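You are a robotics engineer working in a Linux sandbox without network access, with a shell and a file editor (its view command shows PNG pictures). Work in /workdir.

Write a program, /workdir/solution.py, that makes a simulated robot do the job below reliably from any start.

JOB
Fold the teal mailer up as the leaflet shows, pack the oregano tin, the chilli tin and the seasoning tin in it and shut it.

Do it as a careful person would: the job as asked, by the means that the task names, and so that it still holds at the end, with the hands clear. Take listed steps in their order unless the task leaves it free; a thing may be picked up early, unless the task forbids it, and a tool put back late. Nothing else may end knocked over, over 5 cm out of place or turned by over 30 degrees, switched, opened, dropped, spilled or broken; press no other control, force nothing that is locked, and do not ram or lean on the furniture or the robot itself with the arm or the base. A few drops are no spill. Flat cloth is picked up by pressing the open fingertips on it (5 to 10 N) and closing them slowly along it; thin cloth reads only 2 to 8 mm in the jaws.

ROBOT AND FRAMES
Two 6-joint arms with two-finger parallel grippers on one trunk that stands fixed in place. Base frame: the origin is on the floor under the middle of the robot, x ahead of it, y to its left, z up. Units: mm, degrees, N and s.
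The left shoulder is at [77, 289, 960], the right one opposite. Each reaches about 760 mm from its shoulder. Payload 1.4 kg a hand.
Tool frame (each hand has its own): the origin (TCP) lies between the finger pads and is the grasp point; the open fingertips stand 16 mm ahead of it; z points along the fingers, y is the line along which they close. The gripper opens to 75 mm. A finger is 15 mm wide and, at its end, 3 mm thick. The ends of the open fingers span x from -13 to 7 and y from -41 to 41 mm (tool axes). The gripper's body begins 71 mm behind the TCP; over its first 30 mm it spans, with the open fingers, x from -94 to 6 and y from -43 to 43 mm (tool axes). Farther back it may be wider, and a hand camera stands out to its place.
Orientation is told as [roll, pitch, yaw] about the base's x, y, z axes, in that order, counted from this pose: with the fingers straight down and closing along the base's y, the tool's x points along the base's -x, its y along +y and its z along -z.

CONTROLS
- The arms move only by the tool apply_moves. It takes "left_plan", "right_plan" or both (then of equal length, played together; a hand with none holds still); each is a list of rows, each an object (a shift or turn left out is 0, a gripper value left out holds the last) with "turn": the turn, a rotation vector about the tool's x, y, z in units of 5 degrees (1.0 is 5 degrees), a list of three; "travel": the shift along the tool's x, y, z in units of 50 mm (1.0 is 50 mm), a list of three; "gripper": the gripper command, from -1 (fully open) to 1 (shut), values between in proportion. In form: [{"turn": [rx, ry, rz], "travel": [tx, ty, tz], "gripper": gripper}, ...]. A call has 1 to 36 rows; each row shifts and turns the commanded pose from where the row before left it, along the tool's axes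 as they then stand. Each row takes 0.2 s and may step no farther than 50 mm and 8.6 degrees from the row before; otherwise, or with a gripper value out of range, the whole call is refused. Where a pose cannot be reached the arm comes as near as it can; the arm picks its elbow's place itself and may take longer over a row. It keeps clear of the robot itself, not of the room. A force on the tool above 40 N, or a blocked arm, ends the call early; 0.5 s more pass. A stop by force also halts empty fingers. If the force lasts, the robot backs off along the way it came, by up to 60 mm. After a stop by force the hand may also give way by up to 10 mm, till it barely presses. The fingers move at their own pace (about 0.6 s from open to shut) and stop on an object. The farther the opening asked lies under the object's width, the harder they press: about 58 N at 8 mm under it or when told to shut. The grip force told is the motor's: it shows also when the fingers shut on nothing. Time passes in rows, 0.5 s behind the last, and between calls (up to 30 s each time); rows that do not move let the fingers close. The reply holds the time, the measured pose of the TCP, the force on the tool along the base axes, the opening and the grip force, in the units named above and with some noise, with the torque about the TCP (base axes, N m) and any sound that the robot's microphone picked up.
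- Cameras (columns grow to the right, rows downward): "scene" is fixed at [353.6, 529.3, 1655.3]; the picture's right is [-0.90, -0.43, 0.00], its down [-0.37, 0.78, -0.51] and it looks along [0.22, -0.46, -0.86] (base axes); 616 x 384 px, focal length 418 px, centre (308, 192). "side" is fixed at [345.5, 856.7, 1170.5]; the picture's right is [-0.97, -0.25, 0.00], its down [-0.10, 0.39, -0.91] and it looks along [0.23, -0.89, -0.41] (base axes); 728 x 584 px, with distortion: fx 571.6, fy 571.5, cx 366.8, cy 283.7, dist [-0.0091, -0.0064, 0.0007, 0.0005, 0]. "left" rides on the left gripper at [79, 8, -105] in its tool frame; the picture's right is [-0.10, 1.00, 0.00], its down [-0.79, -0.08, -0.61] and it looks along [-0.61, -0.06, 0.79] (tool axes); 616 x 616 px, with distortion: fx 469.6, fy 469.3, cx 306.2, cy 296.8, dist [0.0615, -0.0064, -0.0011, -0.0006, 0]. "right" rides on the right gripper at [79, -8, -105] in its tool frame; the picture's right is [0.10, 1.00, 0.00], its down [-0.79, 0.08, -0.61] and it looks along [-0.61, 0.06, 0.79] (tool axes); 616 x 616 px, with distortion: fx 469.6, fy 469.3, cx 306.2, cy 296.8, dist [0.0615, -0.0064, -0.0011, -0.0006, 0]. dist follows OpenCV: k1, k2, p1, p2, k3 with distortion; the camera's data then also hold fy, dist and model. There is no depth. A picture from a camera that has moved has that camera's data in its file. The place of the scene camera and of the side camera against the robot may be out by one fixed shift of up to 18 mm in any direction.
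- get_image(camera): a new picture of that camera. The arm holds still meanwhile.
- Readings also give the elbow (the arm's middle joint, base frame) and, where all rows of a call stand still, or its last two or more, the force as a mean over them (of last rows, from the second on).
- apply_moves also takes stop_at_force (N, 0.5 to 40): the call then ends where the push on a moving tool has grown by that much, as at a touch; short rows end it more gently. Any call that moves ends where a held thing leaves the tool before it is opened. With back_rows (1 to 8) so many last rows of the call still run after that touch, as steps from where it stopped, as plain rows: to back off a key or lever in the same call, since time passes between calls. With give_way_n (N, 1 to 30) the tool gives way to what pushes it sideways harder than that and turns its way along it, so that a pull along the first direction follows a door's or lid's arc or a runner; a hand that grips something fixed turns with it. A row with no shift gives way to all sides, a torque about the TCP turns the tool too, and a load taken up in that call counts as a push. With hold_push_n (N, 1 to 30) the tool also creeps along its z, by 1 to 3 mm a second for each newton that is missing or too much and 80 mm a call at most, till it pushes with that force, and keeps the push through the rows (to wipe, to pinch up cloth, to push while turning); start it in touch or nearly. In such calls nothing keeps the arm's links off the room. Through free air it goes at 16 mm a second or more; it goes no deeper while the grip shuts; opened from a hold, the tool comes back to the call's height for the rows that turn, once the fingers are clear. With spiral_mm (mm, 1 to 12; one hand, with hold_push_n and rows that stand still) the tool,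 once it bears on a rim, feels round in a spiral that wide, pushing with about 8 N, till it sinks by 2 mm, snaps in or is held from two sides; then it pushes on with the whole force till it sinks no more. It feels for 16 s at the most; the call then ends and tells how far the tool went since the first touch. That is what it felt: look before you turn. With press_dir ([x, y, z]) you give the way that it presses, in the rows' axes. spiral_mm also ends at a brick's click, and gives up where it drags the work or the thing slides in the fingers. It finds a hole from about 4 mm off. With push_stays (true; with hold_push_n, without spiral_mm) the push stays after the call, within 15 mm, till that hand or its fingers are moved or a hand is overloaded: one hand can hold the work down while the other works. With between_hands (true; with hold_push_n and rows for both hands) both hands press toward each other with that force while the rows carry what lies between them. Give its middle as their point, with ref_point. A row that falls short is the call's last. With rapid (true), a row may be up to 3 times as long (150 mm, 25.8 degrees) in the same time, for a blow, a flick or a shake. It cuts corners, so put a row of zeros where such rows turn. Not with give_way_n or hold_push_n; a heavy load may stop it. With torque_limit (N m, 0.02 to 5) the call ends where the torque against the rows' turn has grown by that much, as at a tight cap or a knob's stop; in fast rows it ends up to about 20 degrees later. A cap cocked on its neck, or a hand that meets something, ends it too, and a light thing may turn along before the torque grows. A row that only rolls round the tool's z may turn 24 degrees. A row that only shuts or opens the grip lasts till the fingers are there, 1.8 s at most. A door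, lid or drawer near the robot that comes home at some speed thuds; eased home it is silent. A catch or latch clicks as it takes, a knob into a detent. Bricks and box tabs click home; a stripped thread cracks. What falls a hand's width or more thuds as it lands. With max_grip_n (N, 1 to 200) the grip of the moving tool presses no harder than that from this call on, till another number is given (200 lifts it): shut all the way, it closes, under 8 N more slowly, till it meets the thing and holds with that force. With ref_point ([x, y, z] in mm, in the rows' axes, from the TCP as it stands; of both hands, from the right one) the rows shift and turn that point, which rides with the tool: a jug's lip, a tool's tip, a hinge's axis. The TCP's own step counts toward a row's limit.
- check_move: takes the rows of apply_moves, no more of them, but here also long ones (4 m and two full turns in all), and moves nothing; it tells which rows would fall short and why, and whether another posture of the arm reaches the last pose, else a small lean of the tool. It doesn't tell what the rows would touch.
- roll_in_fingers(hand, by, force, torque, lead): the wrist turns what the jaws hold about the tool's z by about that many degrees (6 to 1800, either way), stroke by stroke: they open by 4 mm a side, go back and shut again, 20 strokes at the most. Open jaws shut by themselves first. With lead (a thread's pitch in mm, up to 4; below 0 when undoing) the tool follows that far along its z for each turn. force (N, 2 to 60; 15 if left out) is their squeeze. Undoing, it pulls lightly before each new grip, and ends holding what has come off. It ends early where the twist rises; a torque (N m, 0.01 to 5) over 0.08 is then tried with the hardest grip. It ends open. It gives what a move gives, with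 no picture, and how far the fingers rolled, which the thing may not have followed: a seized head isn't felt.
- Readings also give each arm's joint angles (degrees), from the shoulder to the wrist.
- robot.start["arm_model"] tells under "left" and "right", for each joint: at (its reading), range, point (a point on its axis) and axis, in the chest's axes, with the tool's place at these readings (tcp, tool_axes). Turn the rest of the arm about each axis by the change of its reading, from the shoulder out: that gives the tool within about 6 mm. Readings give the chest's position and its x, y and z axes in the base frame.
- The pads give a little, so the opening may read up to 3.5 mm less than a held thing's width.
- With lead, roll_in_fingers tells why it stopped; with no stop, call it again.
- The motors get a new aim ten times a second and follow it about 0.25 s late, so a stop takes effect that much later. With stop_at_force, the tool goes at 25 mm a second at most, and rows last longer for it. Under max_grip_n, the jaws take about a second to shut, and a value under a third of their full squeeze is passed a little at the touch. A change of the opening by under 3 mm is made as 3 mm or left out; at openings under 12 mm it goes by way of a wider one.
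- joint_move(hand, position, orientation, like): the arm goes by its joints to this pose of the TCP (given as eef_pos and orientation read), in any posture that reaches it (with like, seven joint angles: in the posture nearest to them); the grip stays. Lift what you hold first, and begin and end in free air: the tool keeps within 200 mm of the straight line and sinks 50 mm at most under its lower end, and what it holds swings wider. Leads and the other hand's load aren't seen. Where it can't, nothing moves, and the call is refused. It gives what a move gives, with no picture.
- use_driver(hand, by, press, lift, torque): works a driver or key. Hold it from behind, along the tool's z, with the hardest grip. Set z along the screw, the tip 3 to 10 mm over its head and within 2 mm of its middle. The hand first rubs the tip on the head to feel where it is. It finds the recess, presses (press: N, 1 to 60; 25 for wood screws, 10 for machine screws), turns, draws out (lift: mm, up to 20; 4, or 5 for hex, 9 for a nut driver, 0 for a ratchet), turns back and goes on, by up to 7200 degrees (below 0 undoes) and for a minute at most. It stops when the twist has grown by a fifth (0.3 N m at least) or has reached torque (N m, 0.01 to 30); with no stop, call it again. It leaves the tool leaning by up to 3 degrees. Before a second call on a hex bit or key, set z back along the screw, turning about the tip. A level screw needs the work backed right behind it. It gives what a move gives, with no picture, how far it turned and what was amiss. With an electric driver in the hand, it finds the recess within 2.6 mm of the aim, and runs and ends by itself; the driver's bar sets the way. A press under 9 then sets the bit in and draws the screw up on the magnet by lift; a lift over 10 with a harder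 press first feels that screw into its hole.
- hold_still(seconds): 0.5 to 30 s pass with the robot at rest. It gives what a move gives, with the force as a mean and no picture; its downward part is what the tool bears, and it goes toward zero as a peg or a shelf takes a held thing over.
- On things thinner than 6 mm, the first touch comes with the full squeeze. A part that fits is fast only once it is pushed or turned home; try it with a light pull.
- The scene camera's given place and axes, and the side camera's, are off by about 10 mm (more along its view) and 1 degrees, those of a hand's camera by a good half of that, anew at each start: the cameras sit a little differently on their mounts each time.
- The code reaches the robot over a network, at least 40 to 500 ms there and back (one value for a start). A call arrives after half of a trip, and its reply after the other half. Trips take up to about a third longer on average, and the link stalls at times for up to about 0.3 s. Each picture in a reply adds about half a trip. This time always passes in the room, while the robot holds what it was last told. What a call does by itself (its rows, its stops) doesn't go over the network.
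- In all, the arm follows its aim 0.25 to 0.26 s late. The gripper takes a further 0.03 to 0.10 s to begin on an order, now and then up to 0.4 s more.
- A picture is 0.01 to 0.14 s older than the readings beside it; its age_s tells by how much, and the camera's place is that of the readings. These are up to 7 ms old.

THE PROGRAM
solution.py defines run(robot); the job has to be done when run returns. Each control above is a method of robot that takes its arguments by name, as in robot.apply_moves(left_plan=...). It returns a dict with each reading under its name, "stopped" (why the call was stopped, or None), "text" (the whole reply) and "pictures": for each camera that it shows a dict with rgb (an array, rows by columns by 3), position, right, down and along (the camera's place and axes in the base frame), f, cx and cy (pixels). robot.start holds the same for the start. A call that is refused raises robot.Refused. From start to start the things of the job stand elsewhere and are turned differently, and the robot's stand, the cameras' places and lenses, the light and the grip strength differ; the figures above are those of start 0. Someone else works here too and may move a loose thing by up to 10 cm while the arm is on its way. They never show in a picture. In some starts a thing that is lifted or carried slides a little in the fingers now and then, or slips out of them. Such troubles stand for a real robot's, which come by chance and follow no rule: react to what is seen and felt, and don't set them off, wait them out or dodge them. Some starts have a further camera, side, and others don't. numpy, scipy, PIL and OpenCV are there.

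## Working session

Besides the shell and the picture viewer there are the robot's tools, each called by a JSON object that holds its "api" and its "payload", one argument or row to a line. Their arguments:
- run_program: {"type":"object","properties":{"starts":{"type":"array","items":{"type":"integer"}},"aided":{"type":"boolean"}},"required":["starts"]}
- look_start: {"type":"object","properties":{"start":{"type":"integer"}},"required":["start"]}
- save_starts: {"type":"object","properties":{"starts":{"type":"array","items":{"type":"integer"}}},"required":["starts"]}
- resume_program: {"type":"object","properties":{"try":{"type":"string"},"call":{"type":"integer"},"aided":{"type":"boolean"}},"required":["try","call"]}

Start 0 reads:
time: 0.0
left_eef_pos: [316.7, 104.5, 954.1]
left_orientation: [-0.5, -0.2, -0.2]
left_force: [0.3, -0.9, 0.4]
left_wrist_torque: [-0.02, 0.0, -0.01]
left_width: 74.9
left_grasp_force: 0.0
left_joint angles: [32.9, 18.8, 0.0, 88.5, 72.3, 89.6, 32.7]
left_elbow: [148.0, 242.9, 1210.2]
right_eef_pos: [258.0, -466.9, 1009.8]
right_orientation: [-1.4, -0.1, -0.1]
right_force: [-0.4, -0.5, 0.7]
right_wrist_torque: [-0.02, -0.03, 0.01]
right_width: 74.9
right_grasp_force: 0.0
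right_joint angles: [-34.0, 4.3, 0.0, 93.3, 81.5, 91.1, -33.9]
right_elbow: [93.0, -322.1, 1223.0]
chest position: [0.1, -0.1, 960.0]
chest axes: [[1.0, 0.0, 0.0], [0.0, 1.0, 0.0], [0.0, 0.0, 1.0]]
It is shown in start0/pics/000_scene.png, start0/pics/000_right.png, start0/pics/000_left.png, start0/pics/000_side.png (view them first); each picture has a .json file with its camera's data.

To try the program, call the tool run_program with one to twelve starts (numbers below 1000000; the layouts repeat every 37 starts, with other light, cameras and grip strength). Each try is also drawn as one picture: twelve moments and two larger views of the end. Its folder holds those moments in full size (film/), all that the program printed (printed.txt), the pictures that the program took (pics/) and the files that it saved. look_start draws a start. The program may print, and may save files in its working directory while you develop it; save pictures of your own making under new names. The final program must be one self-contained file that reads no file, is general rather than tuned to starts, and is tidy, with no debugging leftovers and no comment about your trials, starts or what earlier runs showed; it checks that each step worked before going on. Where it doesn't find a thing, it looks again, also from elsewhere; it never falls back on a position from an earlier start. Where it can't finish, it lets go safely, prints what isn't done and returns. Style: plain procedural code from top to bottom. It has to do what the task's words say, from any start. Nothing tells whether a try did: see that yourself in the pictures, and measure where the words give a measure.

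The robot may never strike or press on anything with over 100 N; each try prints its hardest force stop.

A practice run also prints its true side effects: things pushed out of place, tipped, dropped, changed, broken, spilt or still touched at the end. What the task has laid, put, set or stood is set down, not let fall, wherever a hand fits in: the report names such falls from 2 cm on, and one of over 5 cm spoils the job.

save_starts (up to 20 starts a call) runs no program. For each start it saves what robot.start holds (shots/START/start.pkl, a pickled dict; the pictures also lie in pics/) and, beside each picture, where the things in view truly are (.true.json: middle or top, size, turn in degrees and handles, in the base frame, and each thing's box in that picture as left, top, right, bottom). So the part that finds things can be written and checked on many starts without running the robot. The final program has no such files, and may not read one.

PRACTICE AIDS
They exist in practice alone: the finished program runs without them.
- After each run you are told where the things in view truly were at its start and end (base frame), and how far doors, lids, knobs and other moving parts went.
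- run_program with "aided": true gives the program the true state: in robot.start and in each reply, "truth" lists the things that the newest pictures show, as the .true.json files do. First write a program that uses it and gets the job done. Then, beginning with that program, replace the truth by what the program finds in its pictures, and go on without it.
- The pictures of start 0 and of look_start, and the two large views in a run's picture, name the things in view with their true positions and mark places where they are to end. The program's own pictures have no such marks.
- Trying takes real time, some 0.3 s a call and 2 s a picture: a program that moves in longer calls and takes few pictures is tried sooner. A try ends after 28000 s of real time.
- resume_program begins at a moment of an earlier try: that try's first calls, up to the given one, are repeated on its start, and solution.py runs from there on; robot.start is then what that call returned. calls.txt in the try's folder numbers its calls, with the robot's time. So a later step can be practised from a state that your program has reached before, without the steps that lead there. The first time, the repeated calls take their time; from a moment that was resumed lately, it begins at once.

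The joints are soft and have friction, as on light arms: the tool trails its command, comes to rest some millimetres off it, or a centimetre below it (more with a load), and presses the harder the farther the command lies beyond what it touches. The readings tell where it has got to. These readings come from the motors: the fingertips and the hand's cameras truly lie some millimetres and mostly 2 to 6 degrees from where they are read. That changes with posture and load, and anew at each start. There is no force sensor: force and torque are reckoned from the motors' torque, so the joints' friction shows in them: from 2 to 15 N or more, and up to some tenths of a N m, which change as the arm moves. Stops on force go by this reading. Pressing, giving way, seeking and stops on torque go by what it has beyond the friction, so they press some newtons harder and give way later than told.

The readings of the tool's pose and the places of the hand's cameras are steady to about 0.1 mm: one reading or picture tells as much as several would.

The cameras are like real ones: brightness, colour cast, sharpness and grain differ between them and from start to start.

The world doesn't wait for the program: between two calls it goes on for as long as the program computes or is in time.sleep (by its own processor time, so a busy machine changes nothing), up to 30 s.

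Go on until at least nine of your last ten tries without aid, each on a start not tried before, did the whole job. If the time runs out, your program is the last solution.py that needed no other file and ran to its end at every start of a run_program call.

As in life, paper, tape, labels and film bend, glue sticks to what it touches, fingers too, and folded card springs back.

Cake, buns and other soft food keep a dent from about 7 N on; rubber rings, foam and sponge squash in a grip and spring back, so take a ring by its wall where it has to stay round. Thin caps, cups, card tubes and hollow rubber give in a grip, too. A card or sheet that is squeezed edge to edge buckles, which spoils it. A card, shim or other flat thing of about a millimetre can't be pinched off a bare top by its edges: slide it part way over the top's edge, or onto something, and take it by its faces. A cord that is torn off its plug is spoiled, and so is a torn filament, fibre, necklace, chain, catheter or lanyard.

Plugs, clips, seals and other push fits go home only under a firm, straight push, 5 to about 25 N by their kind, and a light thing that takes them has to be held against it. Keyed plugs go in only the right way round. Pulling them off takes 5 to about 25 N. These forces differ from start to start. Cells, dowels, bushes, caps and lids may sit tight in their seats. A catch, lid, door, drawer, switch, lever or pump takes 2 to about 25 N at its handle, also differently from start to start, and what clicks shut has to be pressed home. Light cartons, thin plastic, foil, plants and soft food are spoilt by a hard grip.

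```bash
cd /workdir; ls -laR . | head -60; cat start0/pics/*.json; nproc; free -g; python3 --version
```

```text
.:
total 16
drwxr-xr-x  4 agent agent 4096 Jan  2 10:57 .
drwxr-xr-x 22 root  root  4096 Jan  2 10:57 ..
drwxr-xr-x  2 agent agent 4096 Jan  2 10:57 pics
drwxr-xr-x  3 agent agent 4096 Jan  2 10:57 start0

./pics:
total 8
drwxr-xr-x 2 agent agent 4096 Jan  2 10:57 .
drwxr-xr-x 4 agent agent 4096 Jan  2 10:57 ..

./start0:
total 12
drwxr-xr-x 3 agent agent 4096 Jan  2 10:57 .
drwxr-xr-x 4 agent agent 4096 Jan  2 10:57 ..
drwxr-xr-x 2 agent agent 4096 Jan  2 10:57 pics

./start0/pics:
total 1784
drwxr-xr-x 2 agent agent   4096 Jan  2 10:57 .
drwxr-xr-x 3 agent agent   4096 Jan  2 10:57 ..
-rw-r--r-- 1 agent agent    278 Jan  1  1970 000_left.json
-rw-r--r-- 1 agent agent 445232 Jan  1  1970 000_left.png
-rw-r--r-- 1 agent agent    277 Jan  1  1970 000_right.json
-rw-r--r-- 1 agent agent 461773 Jan  1  1970 000_right.png
-rw-r--r-- 1 agent agent    196 Jan  1  1970 000_scene.json
-rw-r--r-- 1 agent agent 373168 Jan  1  1970 000_scene.png
-rw-r--r-- 1 agent agent    276 Jan  1  1970 000_side.json
-rw-r--r-- 1 agent agent 512557 Jan  1  1970 000_side.png
{"position": [238.1, 113.4, 1057.9], "right": [0.1017, 0.9948, -0.0087], "down": [0.7847, -0.0748, 0.6154], "along": [0.6115, -0.0695, -0.7882], "f": 469.6, "cx": 306.2, "cy": 296.8, "fy": 469.3, "dist": [0.0615, -0.0064, -0.0011, -0.0006, 0], "model": "radial", "age_s": 0.025}{"position": [178.1, -473.6, 1114.0], "right": [-0.0943, 0.9953, -0.023], "down": [0.7856, 0.0886, 0.6124], "along": [0.6116, 0.0396, -0.7903], "f": 469.6, "cx": 306.2, "cy": 296.8, "fy": 469.3, "dist": [0.0615, -0.0064, -0.0011, -0.0006, 0], "model": "radial", "age_s": 0.034}{"position": [353.6, 529.3, 1655.3], "right": [-0.9033, -0.429, 0.0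], "down": [-0.3688, 0.7765, -0.5109], "along": [0.2192, -0.4615, -0.8596], "f": 417.5, "cx": 308.0, "cy": 192.0, "age_s": 0.043}{"position": [345.5, 856.7, 1170.5], "right": [-0.9684, -0.2496, 0.0], "down": [-0.1011, 0.3925, -0.9142], "along": [0.2282, -0.8853, -0.4053], "f": 571.6, "cx": 366.8, "cy": 283.7, "fy": 571.5, "dist": [-0.0091, -0.0064, 0.0007, 0.0005, 0], "model": "radial", "age_s": 0.037}2
               total        used        free      shared  buff/cache   available
Mem:               3           0           3           0           0           3
Swap:              0           0           0
Python 3.13.15
```

View /workdir/start0/pics/000_scene.png

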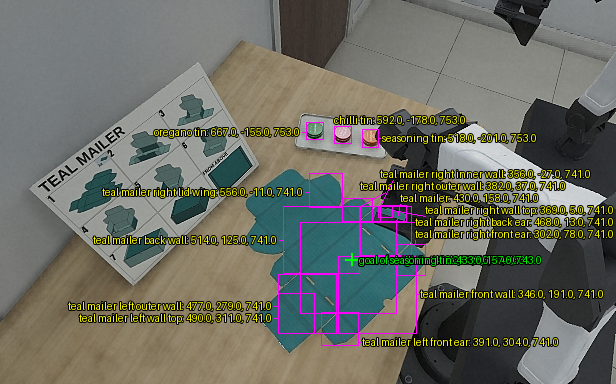

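View /workdir/start0/pics/000_right.png

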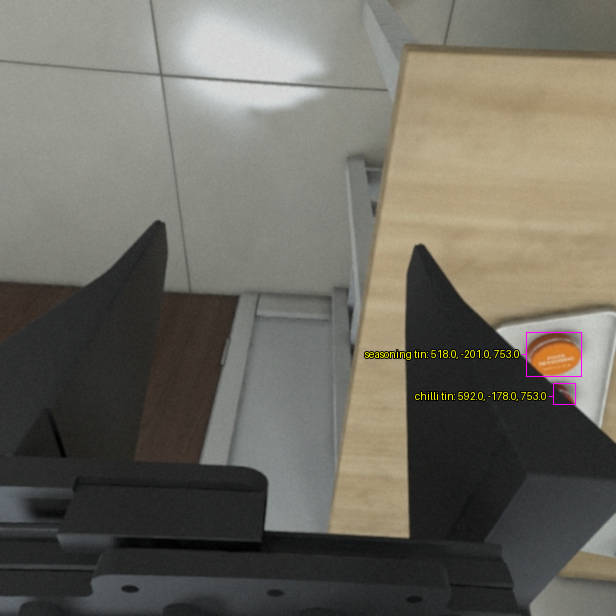

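View /workdir/start0/pics/000_left.png

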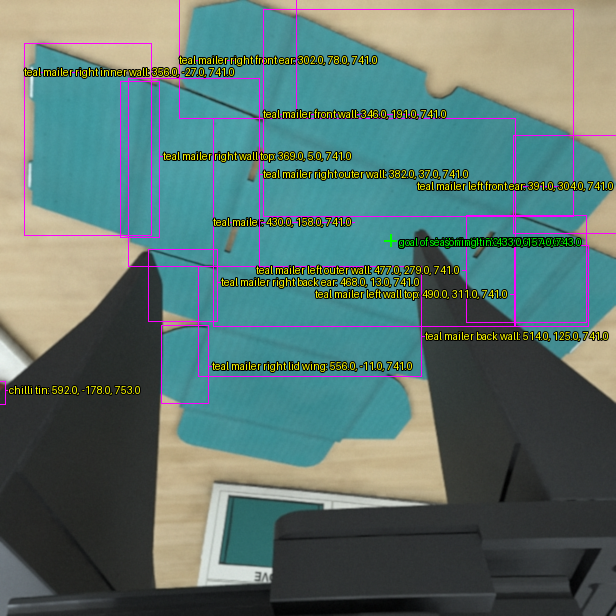

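View /workdir/start0/pics/000_side.png

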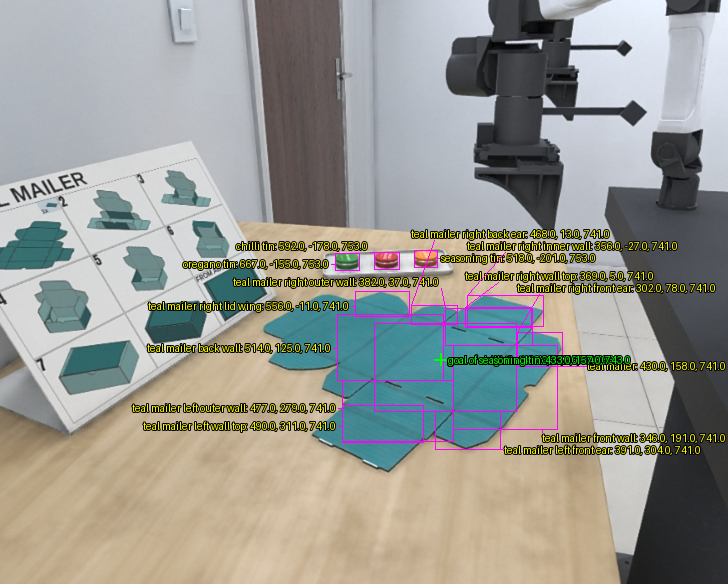

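{"api": "save_starts", "payload": {
  "starts": [0,1,2,3,4,5,6,7,8,9,10,11,12,13,14,15,16,17,18,19]
}}

```text
shots/0: start.pkl, pics/000_scene.true.json, pics/000_right.true.json, pics/000_left.true.json, pics/000_side.true.json
shots/1: start.pkl, pics/000_scene.true.json, pics/000_right.true.json, pics/000_left.true.json, pics/000_side.true.json
shots/2: start.pkl, pics/000_scene.true.json, pics/000_right.true.json, pics/000_left.true.json, pics/000_side.true.json
shots/3: start.pkl, pics/000_scene.true.json, pics/000_right.true.json, pics/000_left.true.json, pics/000_side.true.json
shots/4: start.pkl, pics/000_scene.true.json, pics/000_right.true.json, pics/000_left.true.json, pics/000_side.true.json
shots/5: start.pkl, pics/000_scene.true.json, pics/000_right.true.json, pics/000_left.true.json, pics/000_side.true.json
shots/6: start.pkl, pics/000_scene.true.json, pics/000_right.true.json, pics/000_left.true.json, pics/000_side.true.json
shots/7: start.pkl, pics/000_scene.true.json, pics/000_right.true.json, pics/000_left.true.json, pics/000_side.true.json
shots/8: start.pkl, pics/000_scene.true.json, pics/000_right.true.json, pics/000_left.true.json, pics/000_side.true.json
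shots/9: start.pkl, pics/000_scene.true.json, pics/000_right.true.json, pics/000_left.true.json, pics/000_side.true.json
shots/10: start.pkl, pics/000_scene.true.json, pics/000_right.true.json, pics/000_left.true.json, pics/000_side.true.json
shots/11: start.pkl, pics/000_scene.true.json, pics/000_right.true.json, pics/000_left.true.json, pics/000_side.true.json
shots/12: start.pkl, pics/000_scene.true.json, pics/000_right.true.json, pics/000_left.true.json, pics/000_side.true.json
shots/13: start.pkl, pics/000_scene.true.json, pics/000_right.true.json, pics/000_left.true.json, pics/000_side.true.json
shots/14: start.pkl, pics/000_scene.true.json, pics/000_right.true.json, pics/000_left.true.json, pics/000_side.true.json
shots/15: start.pkl, pics/000_scene.true.json, pics/000_right.true.json, pics/000_left.true.json, pics/000_side.true.json
shots/16: start.pkl, pics/000_scene.true.json, pics/000_right.true.json, pics/000_left.true.json, pics/000_side.true.json
shots/17: start.pkl, pics/000_scene.true.json, pics/000_right.true.json, pics/000_left.true.json, pics/000_side.true.json
shots/18: start.pkl, pics/000_scene.true.json, pics/000_right.true.json, pics/000_left.true.json, pics/000_side.true.json
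shots/19: start.pkl, pics/000_scene.true.json, pics/000_right.true.json, pics/000_left.true.json, pics/000_side.true.json
```

{"api": "save_starts", "payload": {
  "starts": [20,21,22,23,24,25,26,27,28,29,30,31,32,33,34,35,36]
}}

```text
shots/20: start.pkl, pics/000_scene.true.json, pics/000_right.true.json, pics/000_left.true.json, pics/000_side.true.json
shots/21: start.pkl, pics/000_scene.true.json, pics/000_right.true.json, pics/000_left.true.json, pics/000_side.true.json
shots/22: start.pkl, pics/000_scene.true.json, pics/000_right.true.json, pics/000_left.true.json, pics/000_side.true.json
shots/23: start.pkl, pics/000_scene.true.json, pics/000_right.true.json, pics/000_left.true.json, pics/000_side.true.json
shots/24: start.pkl, pics/000_scene.true.json, pics/000_right.true.json, pics/000_left.true.json, pics/000_side.true.json
shots/25: start.pkl, pics/000_scene.true.json, pics/000_right.true.json, pics/000_left.true.json, pics/000_side.true.json
shots/26: start.pkl, pics/000_scene.true.json, pics/000_right.true.json, pics/000_left.true.json, pics/000_side.true.json
shots/27: start.pkl, pics/000_scene.true.json, pics/000_right.true.json, pics/000_left.true.json, pics/000_side.true.json
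shots/28: start.pkl, pics/000_scene.true.json, pics/000_right.true.json, pics/000_left.true.json, pics/000_side.true.json
shots/29: start.pkl, pics/000_scene.true.json, pics/000_right.true.json, pics/000_left.true.json, pics/000_side.true.json
shots/30: start.pkl, pics/000_scene.true.json, pics/000_right.true.json, pics/000_left.true.json, pics/000_side.true.json
shots/31: start.pkl, pics/000_scene.true.json, pics/000_right.true.json, pics/000_left.true.json, pics/000_side.true.json
shots/32: start.pkl, pics/000_scene.true.json, pics/000_right.true.json, pics/000_left.true.json, pics/000_side.true.json
shots/33: start.pkl, pics/000_scene.true.json, pics/000_right.true.json, pics/000_left.true.json, pics/000_side.true.json
shots/34: start.pkl, pics/000_scene.true.json, pics/000_right.true.json, pics/000_left.true.json, pics/000_side.true.json
shots/35: start.pkl, pics/000_scene.true.json, pics/000_right.true.json, pics/000_left.true.json, pics/000_side.true.json
shots/36: start.pkl, pics/000_scene.true.json, pics/000_right.true.json, pics/000_left.true.json, pics/000_side.true.json
```

```bash
cd /workdir; ls shots/0 shots/0/pics; cat shots/0/pics/000_scene.true.json; echo; python3 -c "
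import pickle
s=pickle.load(open('shots/0/start.pkl','rb'))
for k,v in s.items():
    if k!='pictures': print(k,':',v)
for c,p in s['pictures'].items():
    print(c,{k:(v if k!='rgb' else v.shape) for k,v in p.items()})
"; pip list 2>/dev/null
```

```text
shots/0:
pics
start.pkl

shots/0/pics:
000_left.json
000_left.png
000_left.true.json
000_right.json
000_right.png
000_right.true.json
000_scene.json
000_scene.png
000_scene.true.json
000_side.json
000_side.png
000_side.true.json
{"time_s": 0.0, "things": [{"name": "teal mailer", "centre": [430.0, 158.0, 741.0], "size": [196.0, 118.0, 3.0], "yaw": -112.0, "tilt": 0, "foot_top_z": [740.0, 743.0], "box": [300, 222, 396, 313]}, {"name": "oregano tin", "centre": [667.0, -155.0, 753.0], "size": [47.0, 47.0, 18.0], "yaw": 114.0, "tilt": 0, "foot_top_z": [744.0, 762.0], "box": [306, 122, 323, 139]}, {"name": "teal mailer inside", "top": [433.0, 157.0, 743.0], "size": [152.0, 91.0], "yaw": -112.0}, {"name": "chilli tin", "centre": [592.0, -178.0, 753.0], "size": [47.0, 47.0, 18.0], "yaw": 97.0, "tilt": 0, "foot_top_z": [744.0, 762.0], "box": [334, 126, 351, 143]}, {"name": "seasoning tin", "centre": [518.0, -201.0, 753.0], "size": [47.0, 47.0, 18.0], "yaw": 111.0, "tilt": 0, "foot_top_z": [744.0, 762.0], "box": [362, 129, 378, 147]}, {"name": "teal mailer right front ear", "centre": [302.0, 78.0, 741.0], "handles": [[298.0, 57.0, 741.0]], "moves": "turns", "axis": [-0.93, 0.37, 0.0], "pivot": [310.0, 103.0, 741.0], "now": -0.0, "shut_open": [90.0, 0.0], "box": [397, 244, 425, 275]}, {"name": "teal mailer front wall", "centre": [346.0, 191.0, 741.0], "moves": "turns", "axis": [0.37, 0.93, 0.0], "pivot": [375.0, 180.0, 741.0], "now": 0.0, "shut_open": [90.0, 0.0], "box": [338, 256, 416, 333]}, {"name": "teal mailer right outer wall",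 "centre": [382.0, 37.0, 741.0], "moves": "turns", "axis": [-0.93, 0.37, 0.0], "pivot": [393.0, 67.0, 741.0], "now": -0.0, "shut_open": [90.0, 0.0], "box": [360, 206, 411, 255]}, {"name": "teal mailer right wall top", "centre": [369.0, 5.0, 741.0], "moves": "turns", "axis": [-0.93, 0.37, 0.0], "pivot": [370.0, 8.0, 741.0], "now": 0.0, "shut_open": [90.0, 0.0], "box": [378, 206, 392, 217]}, {"name": "teal mailer right inner wall", "centre": [356.0, -27.0, 741.0], "handles": [[348.0, -49.0, 741.0]], "moves": "turns", "axis": [-0.93, 0.37, 0.0], "pivot": [368.0, 2.0, 741.0], "now": 0.0, "shut_open": [90.0, 0.0], "box": [380, 205, 406, 221]}, {"name": "teal mailer right back ear", "centre": [468.0, 13.0, 741.0], "handles": [[457.0, -5.0, 741.0]], "moves": "turns", "axis": [-0.93, 0.37, 0.0], "pivot": [479.0, 36.0, 741.0], "now": 0.0, "shut_open": [90.0, 0.0], "box": [342, 198, 372, 221]}, {"name": "teal mailer back wall", "centre": [514.0, 125.0, 741.0], "moves": "turns", "axis": [-0.37, -0.93, 0.0], "pivot": [484.0, 136.0, 741.0], "now": -0.0, "shut_open": [90.0, 0.0], "box": [283, 206, 359, 273]}, {"name": "teal mailer left front ear", "centre": [391.0, 304.0, 741.0], "handles": [[402.0, 321.0, 741.0]], "moves": "turns", "axis": [0.93, -0.37, 0.0], "pivot": [380.0, 280.0, 741.0], "now": -0.0, "shut_open": [90.0, 0.0], "box": [321, 312, 358, 345]}, {"name": "teal mailer left outer wall", "centre": [477.0, 279.0, 741.0], "moves": "turns", "axis": [0.93, -0.37, 0.0], "pivot": [466.0, 249.0, 741.0], "now": -0.0, "shut_open": [90.0, 0.0], "box": [278, 274, 336, 333]}, {"name": "teal mailer left wall top", "centre": [490.0, 311.0, 741.0], "moves": "turns", "axis": [0.93, -0.37, 0.0], "pivot": [489.0, 308.0, 741.0], "now": 0.0, "shut_open": [90.0, 0.0], "box": [278, 293, 314, 333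]}, {"name": "teal mailer right lid wing", "centre": [556.0, -11.0, 741.0], "handles": [[559.0, -36.0, 741.0]], "moves": "turns", "axis": [-0.93, 0.37, 0.0], "pivot": [563.0, 12.0, 741.0], "now": 0.0, "shut_open": [90.0, 0.0], "box": [309, 173, 342, 207]}]}
stopped : None
text : time: 0.0
left_eef_pos: [316.7, 104.5, 954.1]
left_orientation: [-0.5, -0.2, -0.2]
left_force: [0.3, -0.9, 0.4]
left_wrist_torque: [-0.02, 0.0, -0.01]
left_width: 74.9
left_grasp_force: 0.0
left_joint angles: [32.9, 18.8, 0.0, 88.5, 72.3, 89.6, 32.7]
left_elbow: [148.0, 242.9, 1210.2]
right_eef_pos: [258.0, -466.9, 1009.8]
right_orientation: [-1.4, -0.1, -0.1]
right_force: [-0.4, -0.5, 0.7]
right_wrist_torque: [-0.02, -0.03, 0.01]
right_width: 74.9
right_grasp_force: 0.0
right_joint angles: [-34.0, 4.3, 0.0, 93.3, 81.5, 91.1, -33.9]
right_elbow: [93.0, -322.1, 1223.0]
chest position: [0.1, -0.1, 960.0]
chest axes: [[1.0, 0.0, 0.0], [0.0, 1.0, 0.0], [0.0, 0.0, 1.0]]
time : 0.0
left_eef_pos : [316.7, 104.5, 954.1]
left_orientation : [-0.5, -0.2, -0.2]
left_force : [0.3, -0.9, 0.4]
left_wrist_torque : [-0.02, 0.0, -0.01]
left_width : 74.9
left_grasp_force : 0.0
left_joint angles : [32.9, 18.8, 0.0, 88.5, 72.3, 89.6, 32.7]
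left_elbow : [148.0, 242.9, 1210.2]
right_eef_pos : [258.0, -466.9, 1009.8]
right_orientation : [-1.4, -0.1, -0.1]
right_force : [-0.4, -0.5, 0.7]
right_wrist_torque : [-0.02, -0.03, 0.01]
right_width : 74.9
right_grasp_force : 0.0
right_joint angles : [-34.0, 4.3, 0.0, 93.3, 81.5, 91.1, -33.9]
right_elbow : [93.0, -322.1, 1223.0]
chest position : [0.1, -0.1, 960.0]
chest axes : [[1.0, 0.0, 0.0], [0.0, 1.0, 0.0], [0.0, 0.0, 1.0]]
arm_model : {'left': {'at': [32.87, 18.78, 0.0, 88.48, 72.31, 89.63, 32.7], 'range': [[-148.0, 173.0], [-88.0, 118.0], [0.0, 0.0], [2.0, 175.0], [-88.0, 88.0], [2.0, 178.0], [-118.0, 118.0]], 'point': [[60.0, 300.0, -40.9], [76.8, 289.1, 0.0], [76.8, 289.1, 0.0], [148.2, 243.0, 249.9], [359.6, 106.3, 234.5], [393.3, 84.6, 160.8], [360.2, 105.7, 125.2]], 'axis': [[0.0, 0.0, -1.0], [0.5428, 0.8399, 0.0], [0.0, 0.0, 0.0], [0.5428, 0.8399, 0.0], [0.5428, 0.8399, 0.0], [0.8398, -0.5428, 0.0075], [-0.0027, 0.0096, 1.0]], 'slides': [False, False, False, False, False, False, False], 'tcp': [316.6, 104.6, -5.9], 'tool_axes': [[-1.0, 0.003, -0.0028], [0.003, 1.0, -0.0096], [0.0027, -0.0096, -1.0]]}, 'right': {'at': [-34.01, 4.29, 0.0, 93.35, 81.51, 91.06, -33.89], 'range': [[-148.0, 173.0], [-88.0, 118.0], [0.0, 0.0], [2.0, 175.0], [-88.0, 88.0], [2.0, 178.0], [-118.0, 118.0]], 'point': [[60.0, -300.0, -40.9], [76.6, -311.2, 0.0], [76.6, -311.2, 0.0], [93.0, -322.2, 263.3], [300.9, -462.5, 290.1], [334.5, -485.2, 216.7], [301.8, -464.0, 180.9]], 'axis': [[0.0, 0.0, 1.0], [0.5594, 0.8289, 0.0], [0.0, 0.0, 0.0], [0.5594, 0.8289, 0.0], [0.5594, 0.8289, 0.0], [-0.8288, 0.5593, -0.0149], [0.0019, -0.0237, -0.9997]], 'slides': [False, False, False, False, False, False, False], 'tcp': [258.1, -467.0, 49.8], 'tool_axes': [[-1.0, 0.0023, -0.002], [0.0023, 0.9997,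 -0.0237], [0.0019, -0.0237, -0.9997]]}}
scene {'position': array([ 353.6,  529.3, 1655.3]), 'right': array([-0.9033, -0.429 ,  0.    ]), 'down': array([-0.3688,  0.7765, -0.5109]), 'along': array([ 0.2192, -0.4615, -0.8596]), 'f': 417.5, 'cx': 308.0, 'cy': 192.0, 'age_s': 0.043, 'rgb': (384, 616, 3)}
right {'position': array([ 178.1, -473.6, 1114. ]), 'right': array([-0.0943,  0.9953, -0.023 ]), 'down': array([0.7856, 0.0886, 0.6124]), 'along': array([ 0.6116,  0.0396, -0.7903]), 'f': 469.6, 'cx': 306.2, 'cy': 296.8, 'fy': 469.3, 'dist': array([ 0.0615, -0.0064, -0.0011, -0.0006,  0.    ]), 'model': 'radial', 'age_s': 0.034, 'rgb': (616, 616, 3)}
left {'position': array([ 238.1,  113.4, 1057.9]), 'right': array([ 0.1017,  0.9948, -0.0087]), 'down': array([ 0.7847, -0.0748,  0.6154]), 'along': array([ 0.6115, -0.0695, -0.7882]), 'f': 469.6, 'cx': 306.2, 'cy': 296.8, 'fy': 469.3, 'dist': array([ 0.0615, -0.0064, -0.0011, -0.0006,  0.    ]), 'model': 'radial', 'age_s': 0.025, 'rgb': (616, 616, 3)}
side {'position': array([ 345.5,  856.7, 1170.5]), 'right': array([-0.9684, -0.2496,  0.    ]), 'down': array([-0.1011,  0.3925, -0.9142]), 'along': array([ 0.2282, -0.8853, -0.4053]), 'f': 571.6, 'cx': 366.8, 'cy': 283.7, 'fy': 571.5, 'dist': array([-0.0091, -0.0064,  0.0007,  0.0005,  0.    ]), 'model': 'radial', 'age_s': 0.037, 'rgb': (584, 728, 3)}
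```

```bash
cd /workdir; mkdir -p tools view; cat > tools/sheet.py <<'EOF'
import sys, cv2, numpy as np
def sheet(files, out, cols=4, w=480, labels=None):
    ims=[]
    for i,f in enumerate(files):
        im=cv2.imread(f) if isinstance(f,str) else f
        h=int(im.shape[0]*w/im.shape[1]); im=cv2.resize(im,(w,h),interpolation=cv2.INTER_AREA if w<im.shape[1] else cv2.INTER_CUBIC)
        lab=labels[i] if labels else (f[-28:] if isinstance(f,str) else str(i))
        cv2.putText(im,lab,(4,14),0,0.45,(0,0,0),3);cv2.putText(im,lab,(4,14),0,0.45,(0,255,255),1)
        ims.append(im)
    H=max(i.shape[0] for i in ims)
    rows=(len(ims)+cols-1)//cols
    S=np.zeros((rows*H,cols*w,3),np.uint8)
    for i,im in enumerate(ims):
        S[(i//cols)*H:(i//cols)*H+im.shape[0],(i%cols)*w:(i%cols+1)*w]=im
    cv2.imwrite(out,S)
if __name__=='__main__':
    sheet(sys.argv[4:],sys.argv[1],int(sys.argv[2]),int(sys.argv[3]))
EOF
python3 tools/sheet.py view/a.png 4 480 $(for i in $(seq 0 19); do echo shots/$i/pics/000_scene.png; done)
python3 - <<'EOF'
import json,pickle,glob,numpy as np
for i in range(37):
    s=pickle.load(open(f'shots/{i}/start.pkl','rb'))
    T={}
    for f in glob.glob(f'shots/{i}/pics/*.true.json'):
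        for t in json.load(open(f))['things']: T[t['name']]=t
    m=T.get('teal mailer')
    print(i,m['centre'],m['size'],m['yaw'],[ (n[:3],T[n]['centre'],T[n]['size'][0],T[n]['size'][2]) for n in T if 'tin' in n], list(s['pictures']), [n for n in T if 'teal' not in n and 'tin' not in n])
EOF
pip list 2>/dev/null; python3 -c "import mujoco" ; which gcc g++ cc
```

```text
0 [430.0, 158.0, 741.0] [196.0, 118.0, 3.0] -112.0 [('ore', [667.0, -155.0, 753.0], 47.0, 18.0), ('chi', [592.0, -178.0, 753.0], 47.0, 18.0), ('sea', [518.0, -201.0, 753.0], 47.0, 18.0)] ['scene', 'right', 'left', 'side'] []
1 [365.0, 45.0, 741.0] [196.0, 118.0, 3.0] -31.0 [('ore', [398.0, -200.0, 753.0], 47.0, 18.0), ('chi', [358.0, -267.0, 753.0], 47.0, 18.0), ('sea', [318.0, -334.0, 753.0], 47.0, 18.0)] ['scene', 'right', 'left', 'side'] ['narrow packing tray']
2 [377.0, 174.0, 741.0] [196.0, 118.0, 3.0] -46.0 [('ore', [476.0, -320.0, 753.0], 47.0, 18.0), ('chi', [533.0, -267.0, 753.0], 47.0, 18.0), ('sea', [590.0, -213.0, 753.0], 47.0, 18.0)] ['scene', 'right', 'left', 'side'] ['narrow packing tray']
3 [309.0, 145.0, 741.0] [196.0, 118.0, 3.0] -46.0 [('ore', [435.0, -172.0, 753.0], 47.0, 18.0), ('chi', [506.0, -138.0, 753.0], 47.0, 18.0), ('sea', [576.0, -105.0, 753.0], 47.0, 18.0)] ['scene', 'right', 'left', 'side'] []
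4 [411.0, 109.0, 741.0] [196.0, 118.0, 3.0] -91.0 [('ore', [463.0, -213.0, 753.0], 47.0, 18.0), ('chi', [535.0, -185.0, 753.0], 47.0, 18.0), ('sea', [608.0, -156.0, 753.0], 47.0, 18.0)] ['scene', 'right', 'left', 'side'] ['narrow packing tray']
5 [403.0, 215.0, 741.0] [196.0, 118.0, 3.0] -89.0 [('ore', [541.0, -93.0, 753.0], 47.0, 18.0), ('chi', [591.0, -152.0, 753.0], 47.0, 18.0), ('sea', [641.0, -212.0, 753.0], 47.0, 18.0)] ['scene', 'right', 'left', 'side'] []
6 [449.0, 67.0, 741.0] [196.0, 118.0, 3.0] -105.0 [('ore', [701.0, -291.0, 753.0], 47.0, 18.0), ('chi', [637.0, -247.0, 753.0], 47.0, 18.0), ('sea', [572.0, -203.0, 753.0], 47.0, 18.0)] ['scene', 'right', 'left', 'side'] []
7 [470.0, 219.0, 741.0] [196.0, 118.0, 3.0] -95.0 [('ore', [489.0, -176.0, 753.0], 47.0, 18.0), ('chi', [412.0, -164.0, 753.0], 47.0, 18.0), ('sea', [335.0, -151.0, 753.0], 47.0, 18.0)] ['scene', 'right', 'left', 'side'] ['narrow packing tray']
8 [437.0, 240.0, 741.0] [196.0, 118.0, 3.0] -65.0 [('ore', [660.0, -55.0, 753.0], 47.0, 18.0), ('chi', [635.0, -129.0, 753.0], 47.0, 18.0), ('sea', [610.0, -203.0, 753.0], 47.0, 18.0)] ['scene', 'right', 'left', 'side'] []
9 [419.0, 217.0, 741.0] [196.0, 118.0, 3.0] -64.0 [('ore', [599.0, -138.0, 753.0], 47.0, 18.0), ('chi', [522.0, -126.0, 753.0], 47.0, 18.0), ('sea', [445.0, -115.0, 753.0], 47.0, 18.0)] ['scene', 'right', 'left', 'side'] []
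10 [346.0, 259.0, 741.0] [196.0, 118.0, 3.0] -97.0 [('ore', [500.0, -63.0, 753.0], 47.0, 18.0), ('chi', [423.0, -77.0, 753.0], 47.0, 18.0), ('sea', [347.0, -92.0, 753.0], 47.0, 18.0)] ['scene', 'right', 'left', 'side'] []
11 [380.0, 200.0, 741.0] [196.0, 118.0, 3.0] -69.0 [('ore', [526.0, -163.0, 753.0], 47.0, 18.0), ('chi', [577.0, -221.0, 753.0], 47.0, 18.0), ('sea', [629.0, -280.0, 753.0], 47.0, 18.0)] ['scene', 'right', 'left', 'side'] []
12 [379.0, 58.0, 741.0] [196.0, 118.0, 3.0] -66.0 [('ore', [316.0, -319.0, 753.0], 47.0, 18.0), ('chi', [390.0, -296.0, 753.0], 47.0, 18.0), ('sea', [465.0, -273.0, 753.0], 47.0, 18.0)] ['scene', 'right', 'left', 'side'] ['narrow packing tray']
13 [402.0, 106.0, 741.0] [196.0, 118.0, 3.0] -124.0 [('ore', [421.0, -212.0, 753.0], 47.0, 18.0), ('chi', [498.0, -203.0, 753.0], 47.0, 18.0), ('sea', [576.0, -194.0, 753.0], 47.0, 18.0)] ['scene', 'right', 'left', 'side'] []
14 [417.0, 237.0, 741.0] [196.0, 118.0, 3.0] -113.0 [('ore', [510.0, -122.0, 753.0], 47.0, 18.0), ('chi', [557.0, -184.0, 753.0], 47.0, 18.0), ('sea', [603.0, -247.0, 753.0], 47.0, 18.0)] ['scene', 'right', 'left', 'side'] []
15 [436.0, 163.0, 741.0] [196.0, 118.0, 3.0] -67.0 [('ore', [488.0, -137.0, 753.0], 47.0, 18.0), ('chi', [477.0, -214.0, 753.0], 47.0, 18.0), ('sea', [466.0, -291.0, 753.0], 47.0, 18.0)] ['scene', 'right', 'left', 'side'] ['narrow packing tray']
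16 [404.0, 169.0, 741.0] [196.0, 118.0, 3.0] -121.0 [('ore', [505.0, -140.0, 753.0], 47.0, 18.0), ('chi', [581.0, -156.0, 753.0], 47.0, 18.0), ('sea', [658.0, -171.0, 753.0], 47.0, 18.0)] ['scene', 'right', 'left', 'side'] []
17 [335.0, 258.0, 741.0] [196.0, 118.0, 3.0] -79.0 [('ore', [514.0, -235.0, 753.0], 47.0, 18.0), ('chi', [541.0, -162.0, 753.0], 47.0, 18.0), ('sea', [569.0, -89.0, 753.0], 47.0, 18.0)] ['scene', 'right', 'left', 'side'] []
18 [355.0, 300.0, 741.0] [196.0, 118.0, 3.0] -74.0 [('ore', [537.0, -136.0, 753.0], 47.0, 18.0), ('chi', [464.0, -108.0, 753.0], 47.0, 18.0), ('sea', [392.0, -80.0, 753.0], 47.0, 18.0)] ['scene', 'right', 'left', 'side'] []
19 [375.0, 60.0, 741.0] [196.0, 118.0, 3.0] -120.0 [('ore', [396.0, -201.0, 753.0], 47.0, 18.0), ('chi', [453.0, -254.0, 753.0], 47.0, 18.0), ('sea', [511.0, -306.0, 753.0], 47.0, 18.0)] ['scene', 'right', 'left', 'side'] ['narrow packing tray']
20 [327.0, 234.0, 741.0] [196.0, 118.0, 3.0] -112.0 [('ore', [566.0, -230.0, 753.0], 47.0, 18.0), ('chi', [525.0, -164.0, 753.0], 47.0, 18.0), ('sea', [485.0, -97.0, 753.0], 47.0, 18.0)] ['scene', 'right', 'left', 'side'] []
21 [364.0, 181.0, 741.0] [196.0, 118.0, 3.0] -133.0 [('ore', [305.0, -105.0, 753.0], 47.0, 18.0), ('chi', [377.0, -135.0, 753.0], 47.0, 18.0), ('sea', [449.0, -165.0, 753.0], 47.0, 18.0)] ['scene', 'right', 'left', 'side'] ['narrow packing tray']
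22 [459.0, 67.0, 741.0] [196.0, 118.0, 3.0] -123.0 [('ore', [740.0, -209.0, 753.0], 47.0, 18.0), ('chi', [676.0, -253.0, 753.0], 47.0, 18.0), ('sea', [612.0, -298.0, 753.0], 47.0, 18.0)] ['scene', 'right', 'left', 'side'] []
23 [388.0, 127.0, 741.0] [196.0, 118.0, 3.0] 172.0 [('ore', [502.0, -242.0, 753.0], 47.0, 18.0), ('chi', [490.0, -319.0, 753.0], 47.0, 18.0), ('sea', [477.0, -396.0, 753.0], 47.0, 18.0)] ['scene', 'right', 'left', 'side'] ['narrow packing tray']
24 [409.0, 164.0, 741.0] [196.0, 118.0, 3.0] -90.0 [('ore', [675.0, -78.0, 753.0], 47.0, 18.0), ('chi', [600.0, -101.0, 753.0], 47.0, 18.0), ('sea', [525.0, -123.0, 753.0], 47.0, 18.0)] ['scene', 'right', 'left', 'side'] []
25 [407.0, 233.0, 741.0] [196.0, 118.0, 3.0] -32.0 [('ore', [590.0, -89.0, 753.0], 47.0, 18.0), ('chi', [567.0, -164.0, 753.0], 47.0, 18.0), ('sea', [544.0, -238.0, 753.0], 47.0, 18.0)] ['scene', 'right', 'left', 'side'] []
26 [325.0, 221.0, 741.0] [196.0, 118.0, 3.0] -110.0 [('ore', [255.0, -168.0, 753.0], 47.0, 18.0), ('chi', [327.0, -140.0, 753.0], 47.0, 18.0), ('sea', [400.0, -112.0, 753.0], 47.0, 18.0)] ['scene', 'right', 'left', 'side'] ['narrow packing tray']
27 [304.0, -9.0, 741.0] [196.0, 118.0, 3.0] -100.0 [('ore', [495.0, -263.0, 753.0], 47.0, 18.0), ('chi', [421.0, -288.0, 753.0], 47.0, 18.0), ('sea', [347.0, -313.0, 753.0], 47.0, 18.0)] ['scene', 'right', 'left', 'side'] ['narrow packing tray']
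28 [436.0, 248.0, 741.0] [196.0, 118.0, 3.0] -77.0 [('ore', [575.0, -215.0, 753.0], 47.0, 18.0), ('chi', [567.0, -138.0, 753.0], 47.0, 18.0), ('sea', [559.0, -60.0, 753.0], 47.0, 18.0)] ['scene', 'right', 'left', 'side'] []
29 [460.0, 338.0, 741.0] [196.0, 118.0, 3.0] -52.0 [('ore', [579.0, -22.0, 753.0], 47.0, 18.0), ('chi', [513.0, -64.0, 753.0], 47.0, 18.0), ('sea', [447.0, -106.0, 753.0], 47.0, 18.0)] ['scene', 'right', 'left', 'side'] []
30 [459.0, 200.0, 741.0] [196.0, 118.0, 3.0] -61.0 [('ore', [338.0, -179.0, 753.0], 47.0, 18.0), ('chi', [413.0, -159.0, 753.0], 47.0, 18.0), ('sea', [489.0, -139.0, 753.0], 47.0, 18.0)] ['scene', 'right', 'left', 'side'] ['narrow packing tray']
31 [333.0, 223.0, 741.0] [196.0, 118.0, 3.0] -105.0 [('ore', [374.0, -300.0, 753.0], 47.0, 18.0), ('chi', [443.0, -262.0, 753.0], 47.0, 18.0), ('sea', [511.0, -225.0, 753.0], 47.0, 18.0)] ['scene', 'right', 'left', 'side'] ['narrow packing tray']
32 [476.0, 210.0, 741.0] [196.0, 118.0, 3.0] -94.0 [('ore', [530.0, -89.0, 753.0], 47.0, 18.0), ('chi', [558.0, -162.0, 753.0], 47.0, 18.0), ('sea', [585.0, -235.0, 753.0], 47.0, 18.0)] ['scene', 'right', 'left', 'side'] []
33 [398.0, 148.0, 741.0] [196.0, 118.0, 3.0] -82.0 [('ore', [619.0, -107.0, 753.0], 47.0, 18.0), ('chi', [635.0, -184.0, 753.0], 47.0, 18.0), ('sea', [650.0, -260.0, 753.0], 47.0, 18.0)] ['scene', 'right', 'left', 'side'] []
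34 [375.0, 304.0, 741.0] [196.0, 118.0, 3.0] -106.0 [('ore', [444.0, -50.0, 753.0], 47.0, 18.0), ('chi', [481.0, -118.0, 753.0], 47.0, 18.0), ('sea', [518.0, -187.0, 753.0], 47.0, 18.0)] ['scene', 'right', 'left', 'side'] []
35 [360.0, 177.0, 741.0] [196.0, 118.0, 3.0] -49.0 [('ore', [360.0, -117.0, 753.0], 47.0, 18.0), ('chi', [423.0, -163.0, 753.0], 47.0, 18.0), ('sea', [486.0, -209.0, 753.0], 47.0, 18.0)] ['scene', 'right', 'left', 'side'] ['narrow packing tray']
36 [449.0, 128.0, 741.0] [196.0, 118.0, 3.0] -55.0 [('ore', [586.0, -144.0, 753.0], 47.0, 18.0), ('chi', [539.0, -206.0, 753.0], 47.0, 18.0), ('sea', [492.0, -268.0, 753.0], 47.0, 18.0)] ['scene', 'right', 'left', 'side'] []which: no gcc in (/usr/local/sbin:/usr/local/bin:/usr/sbin:/usr/bin:/sbin:/bin)
which: no g++ in (/usr/local/sbin:/usr/local/bin:/usr/sbin:/usr/bin:/sbin:/bin)
which: no cc in (/usr/local/sbin:/usr/local/bin:/usr/sbin:/usr/bin:/sbin:/bin)
```

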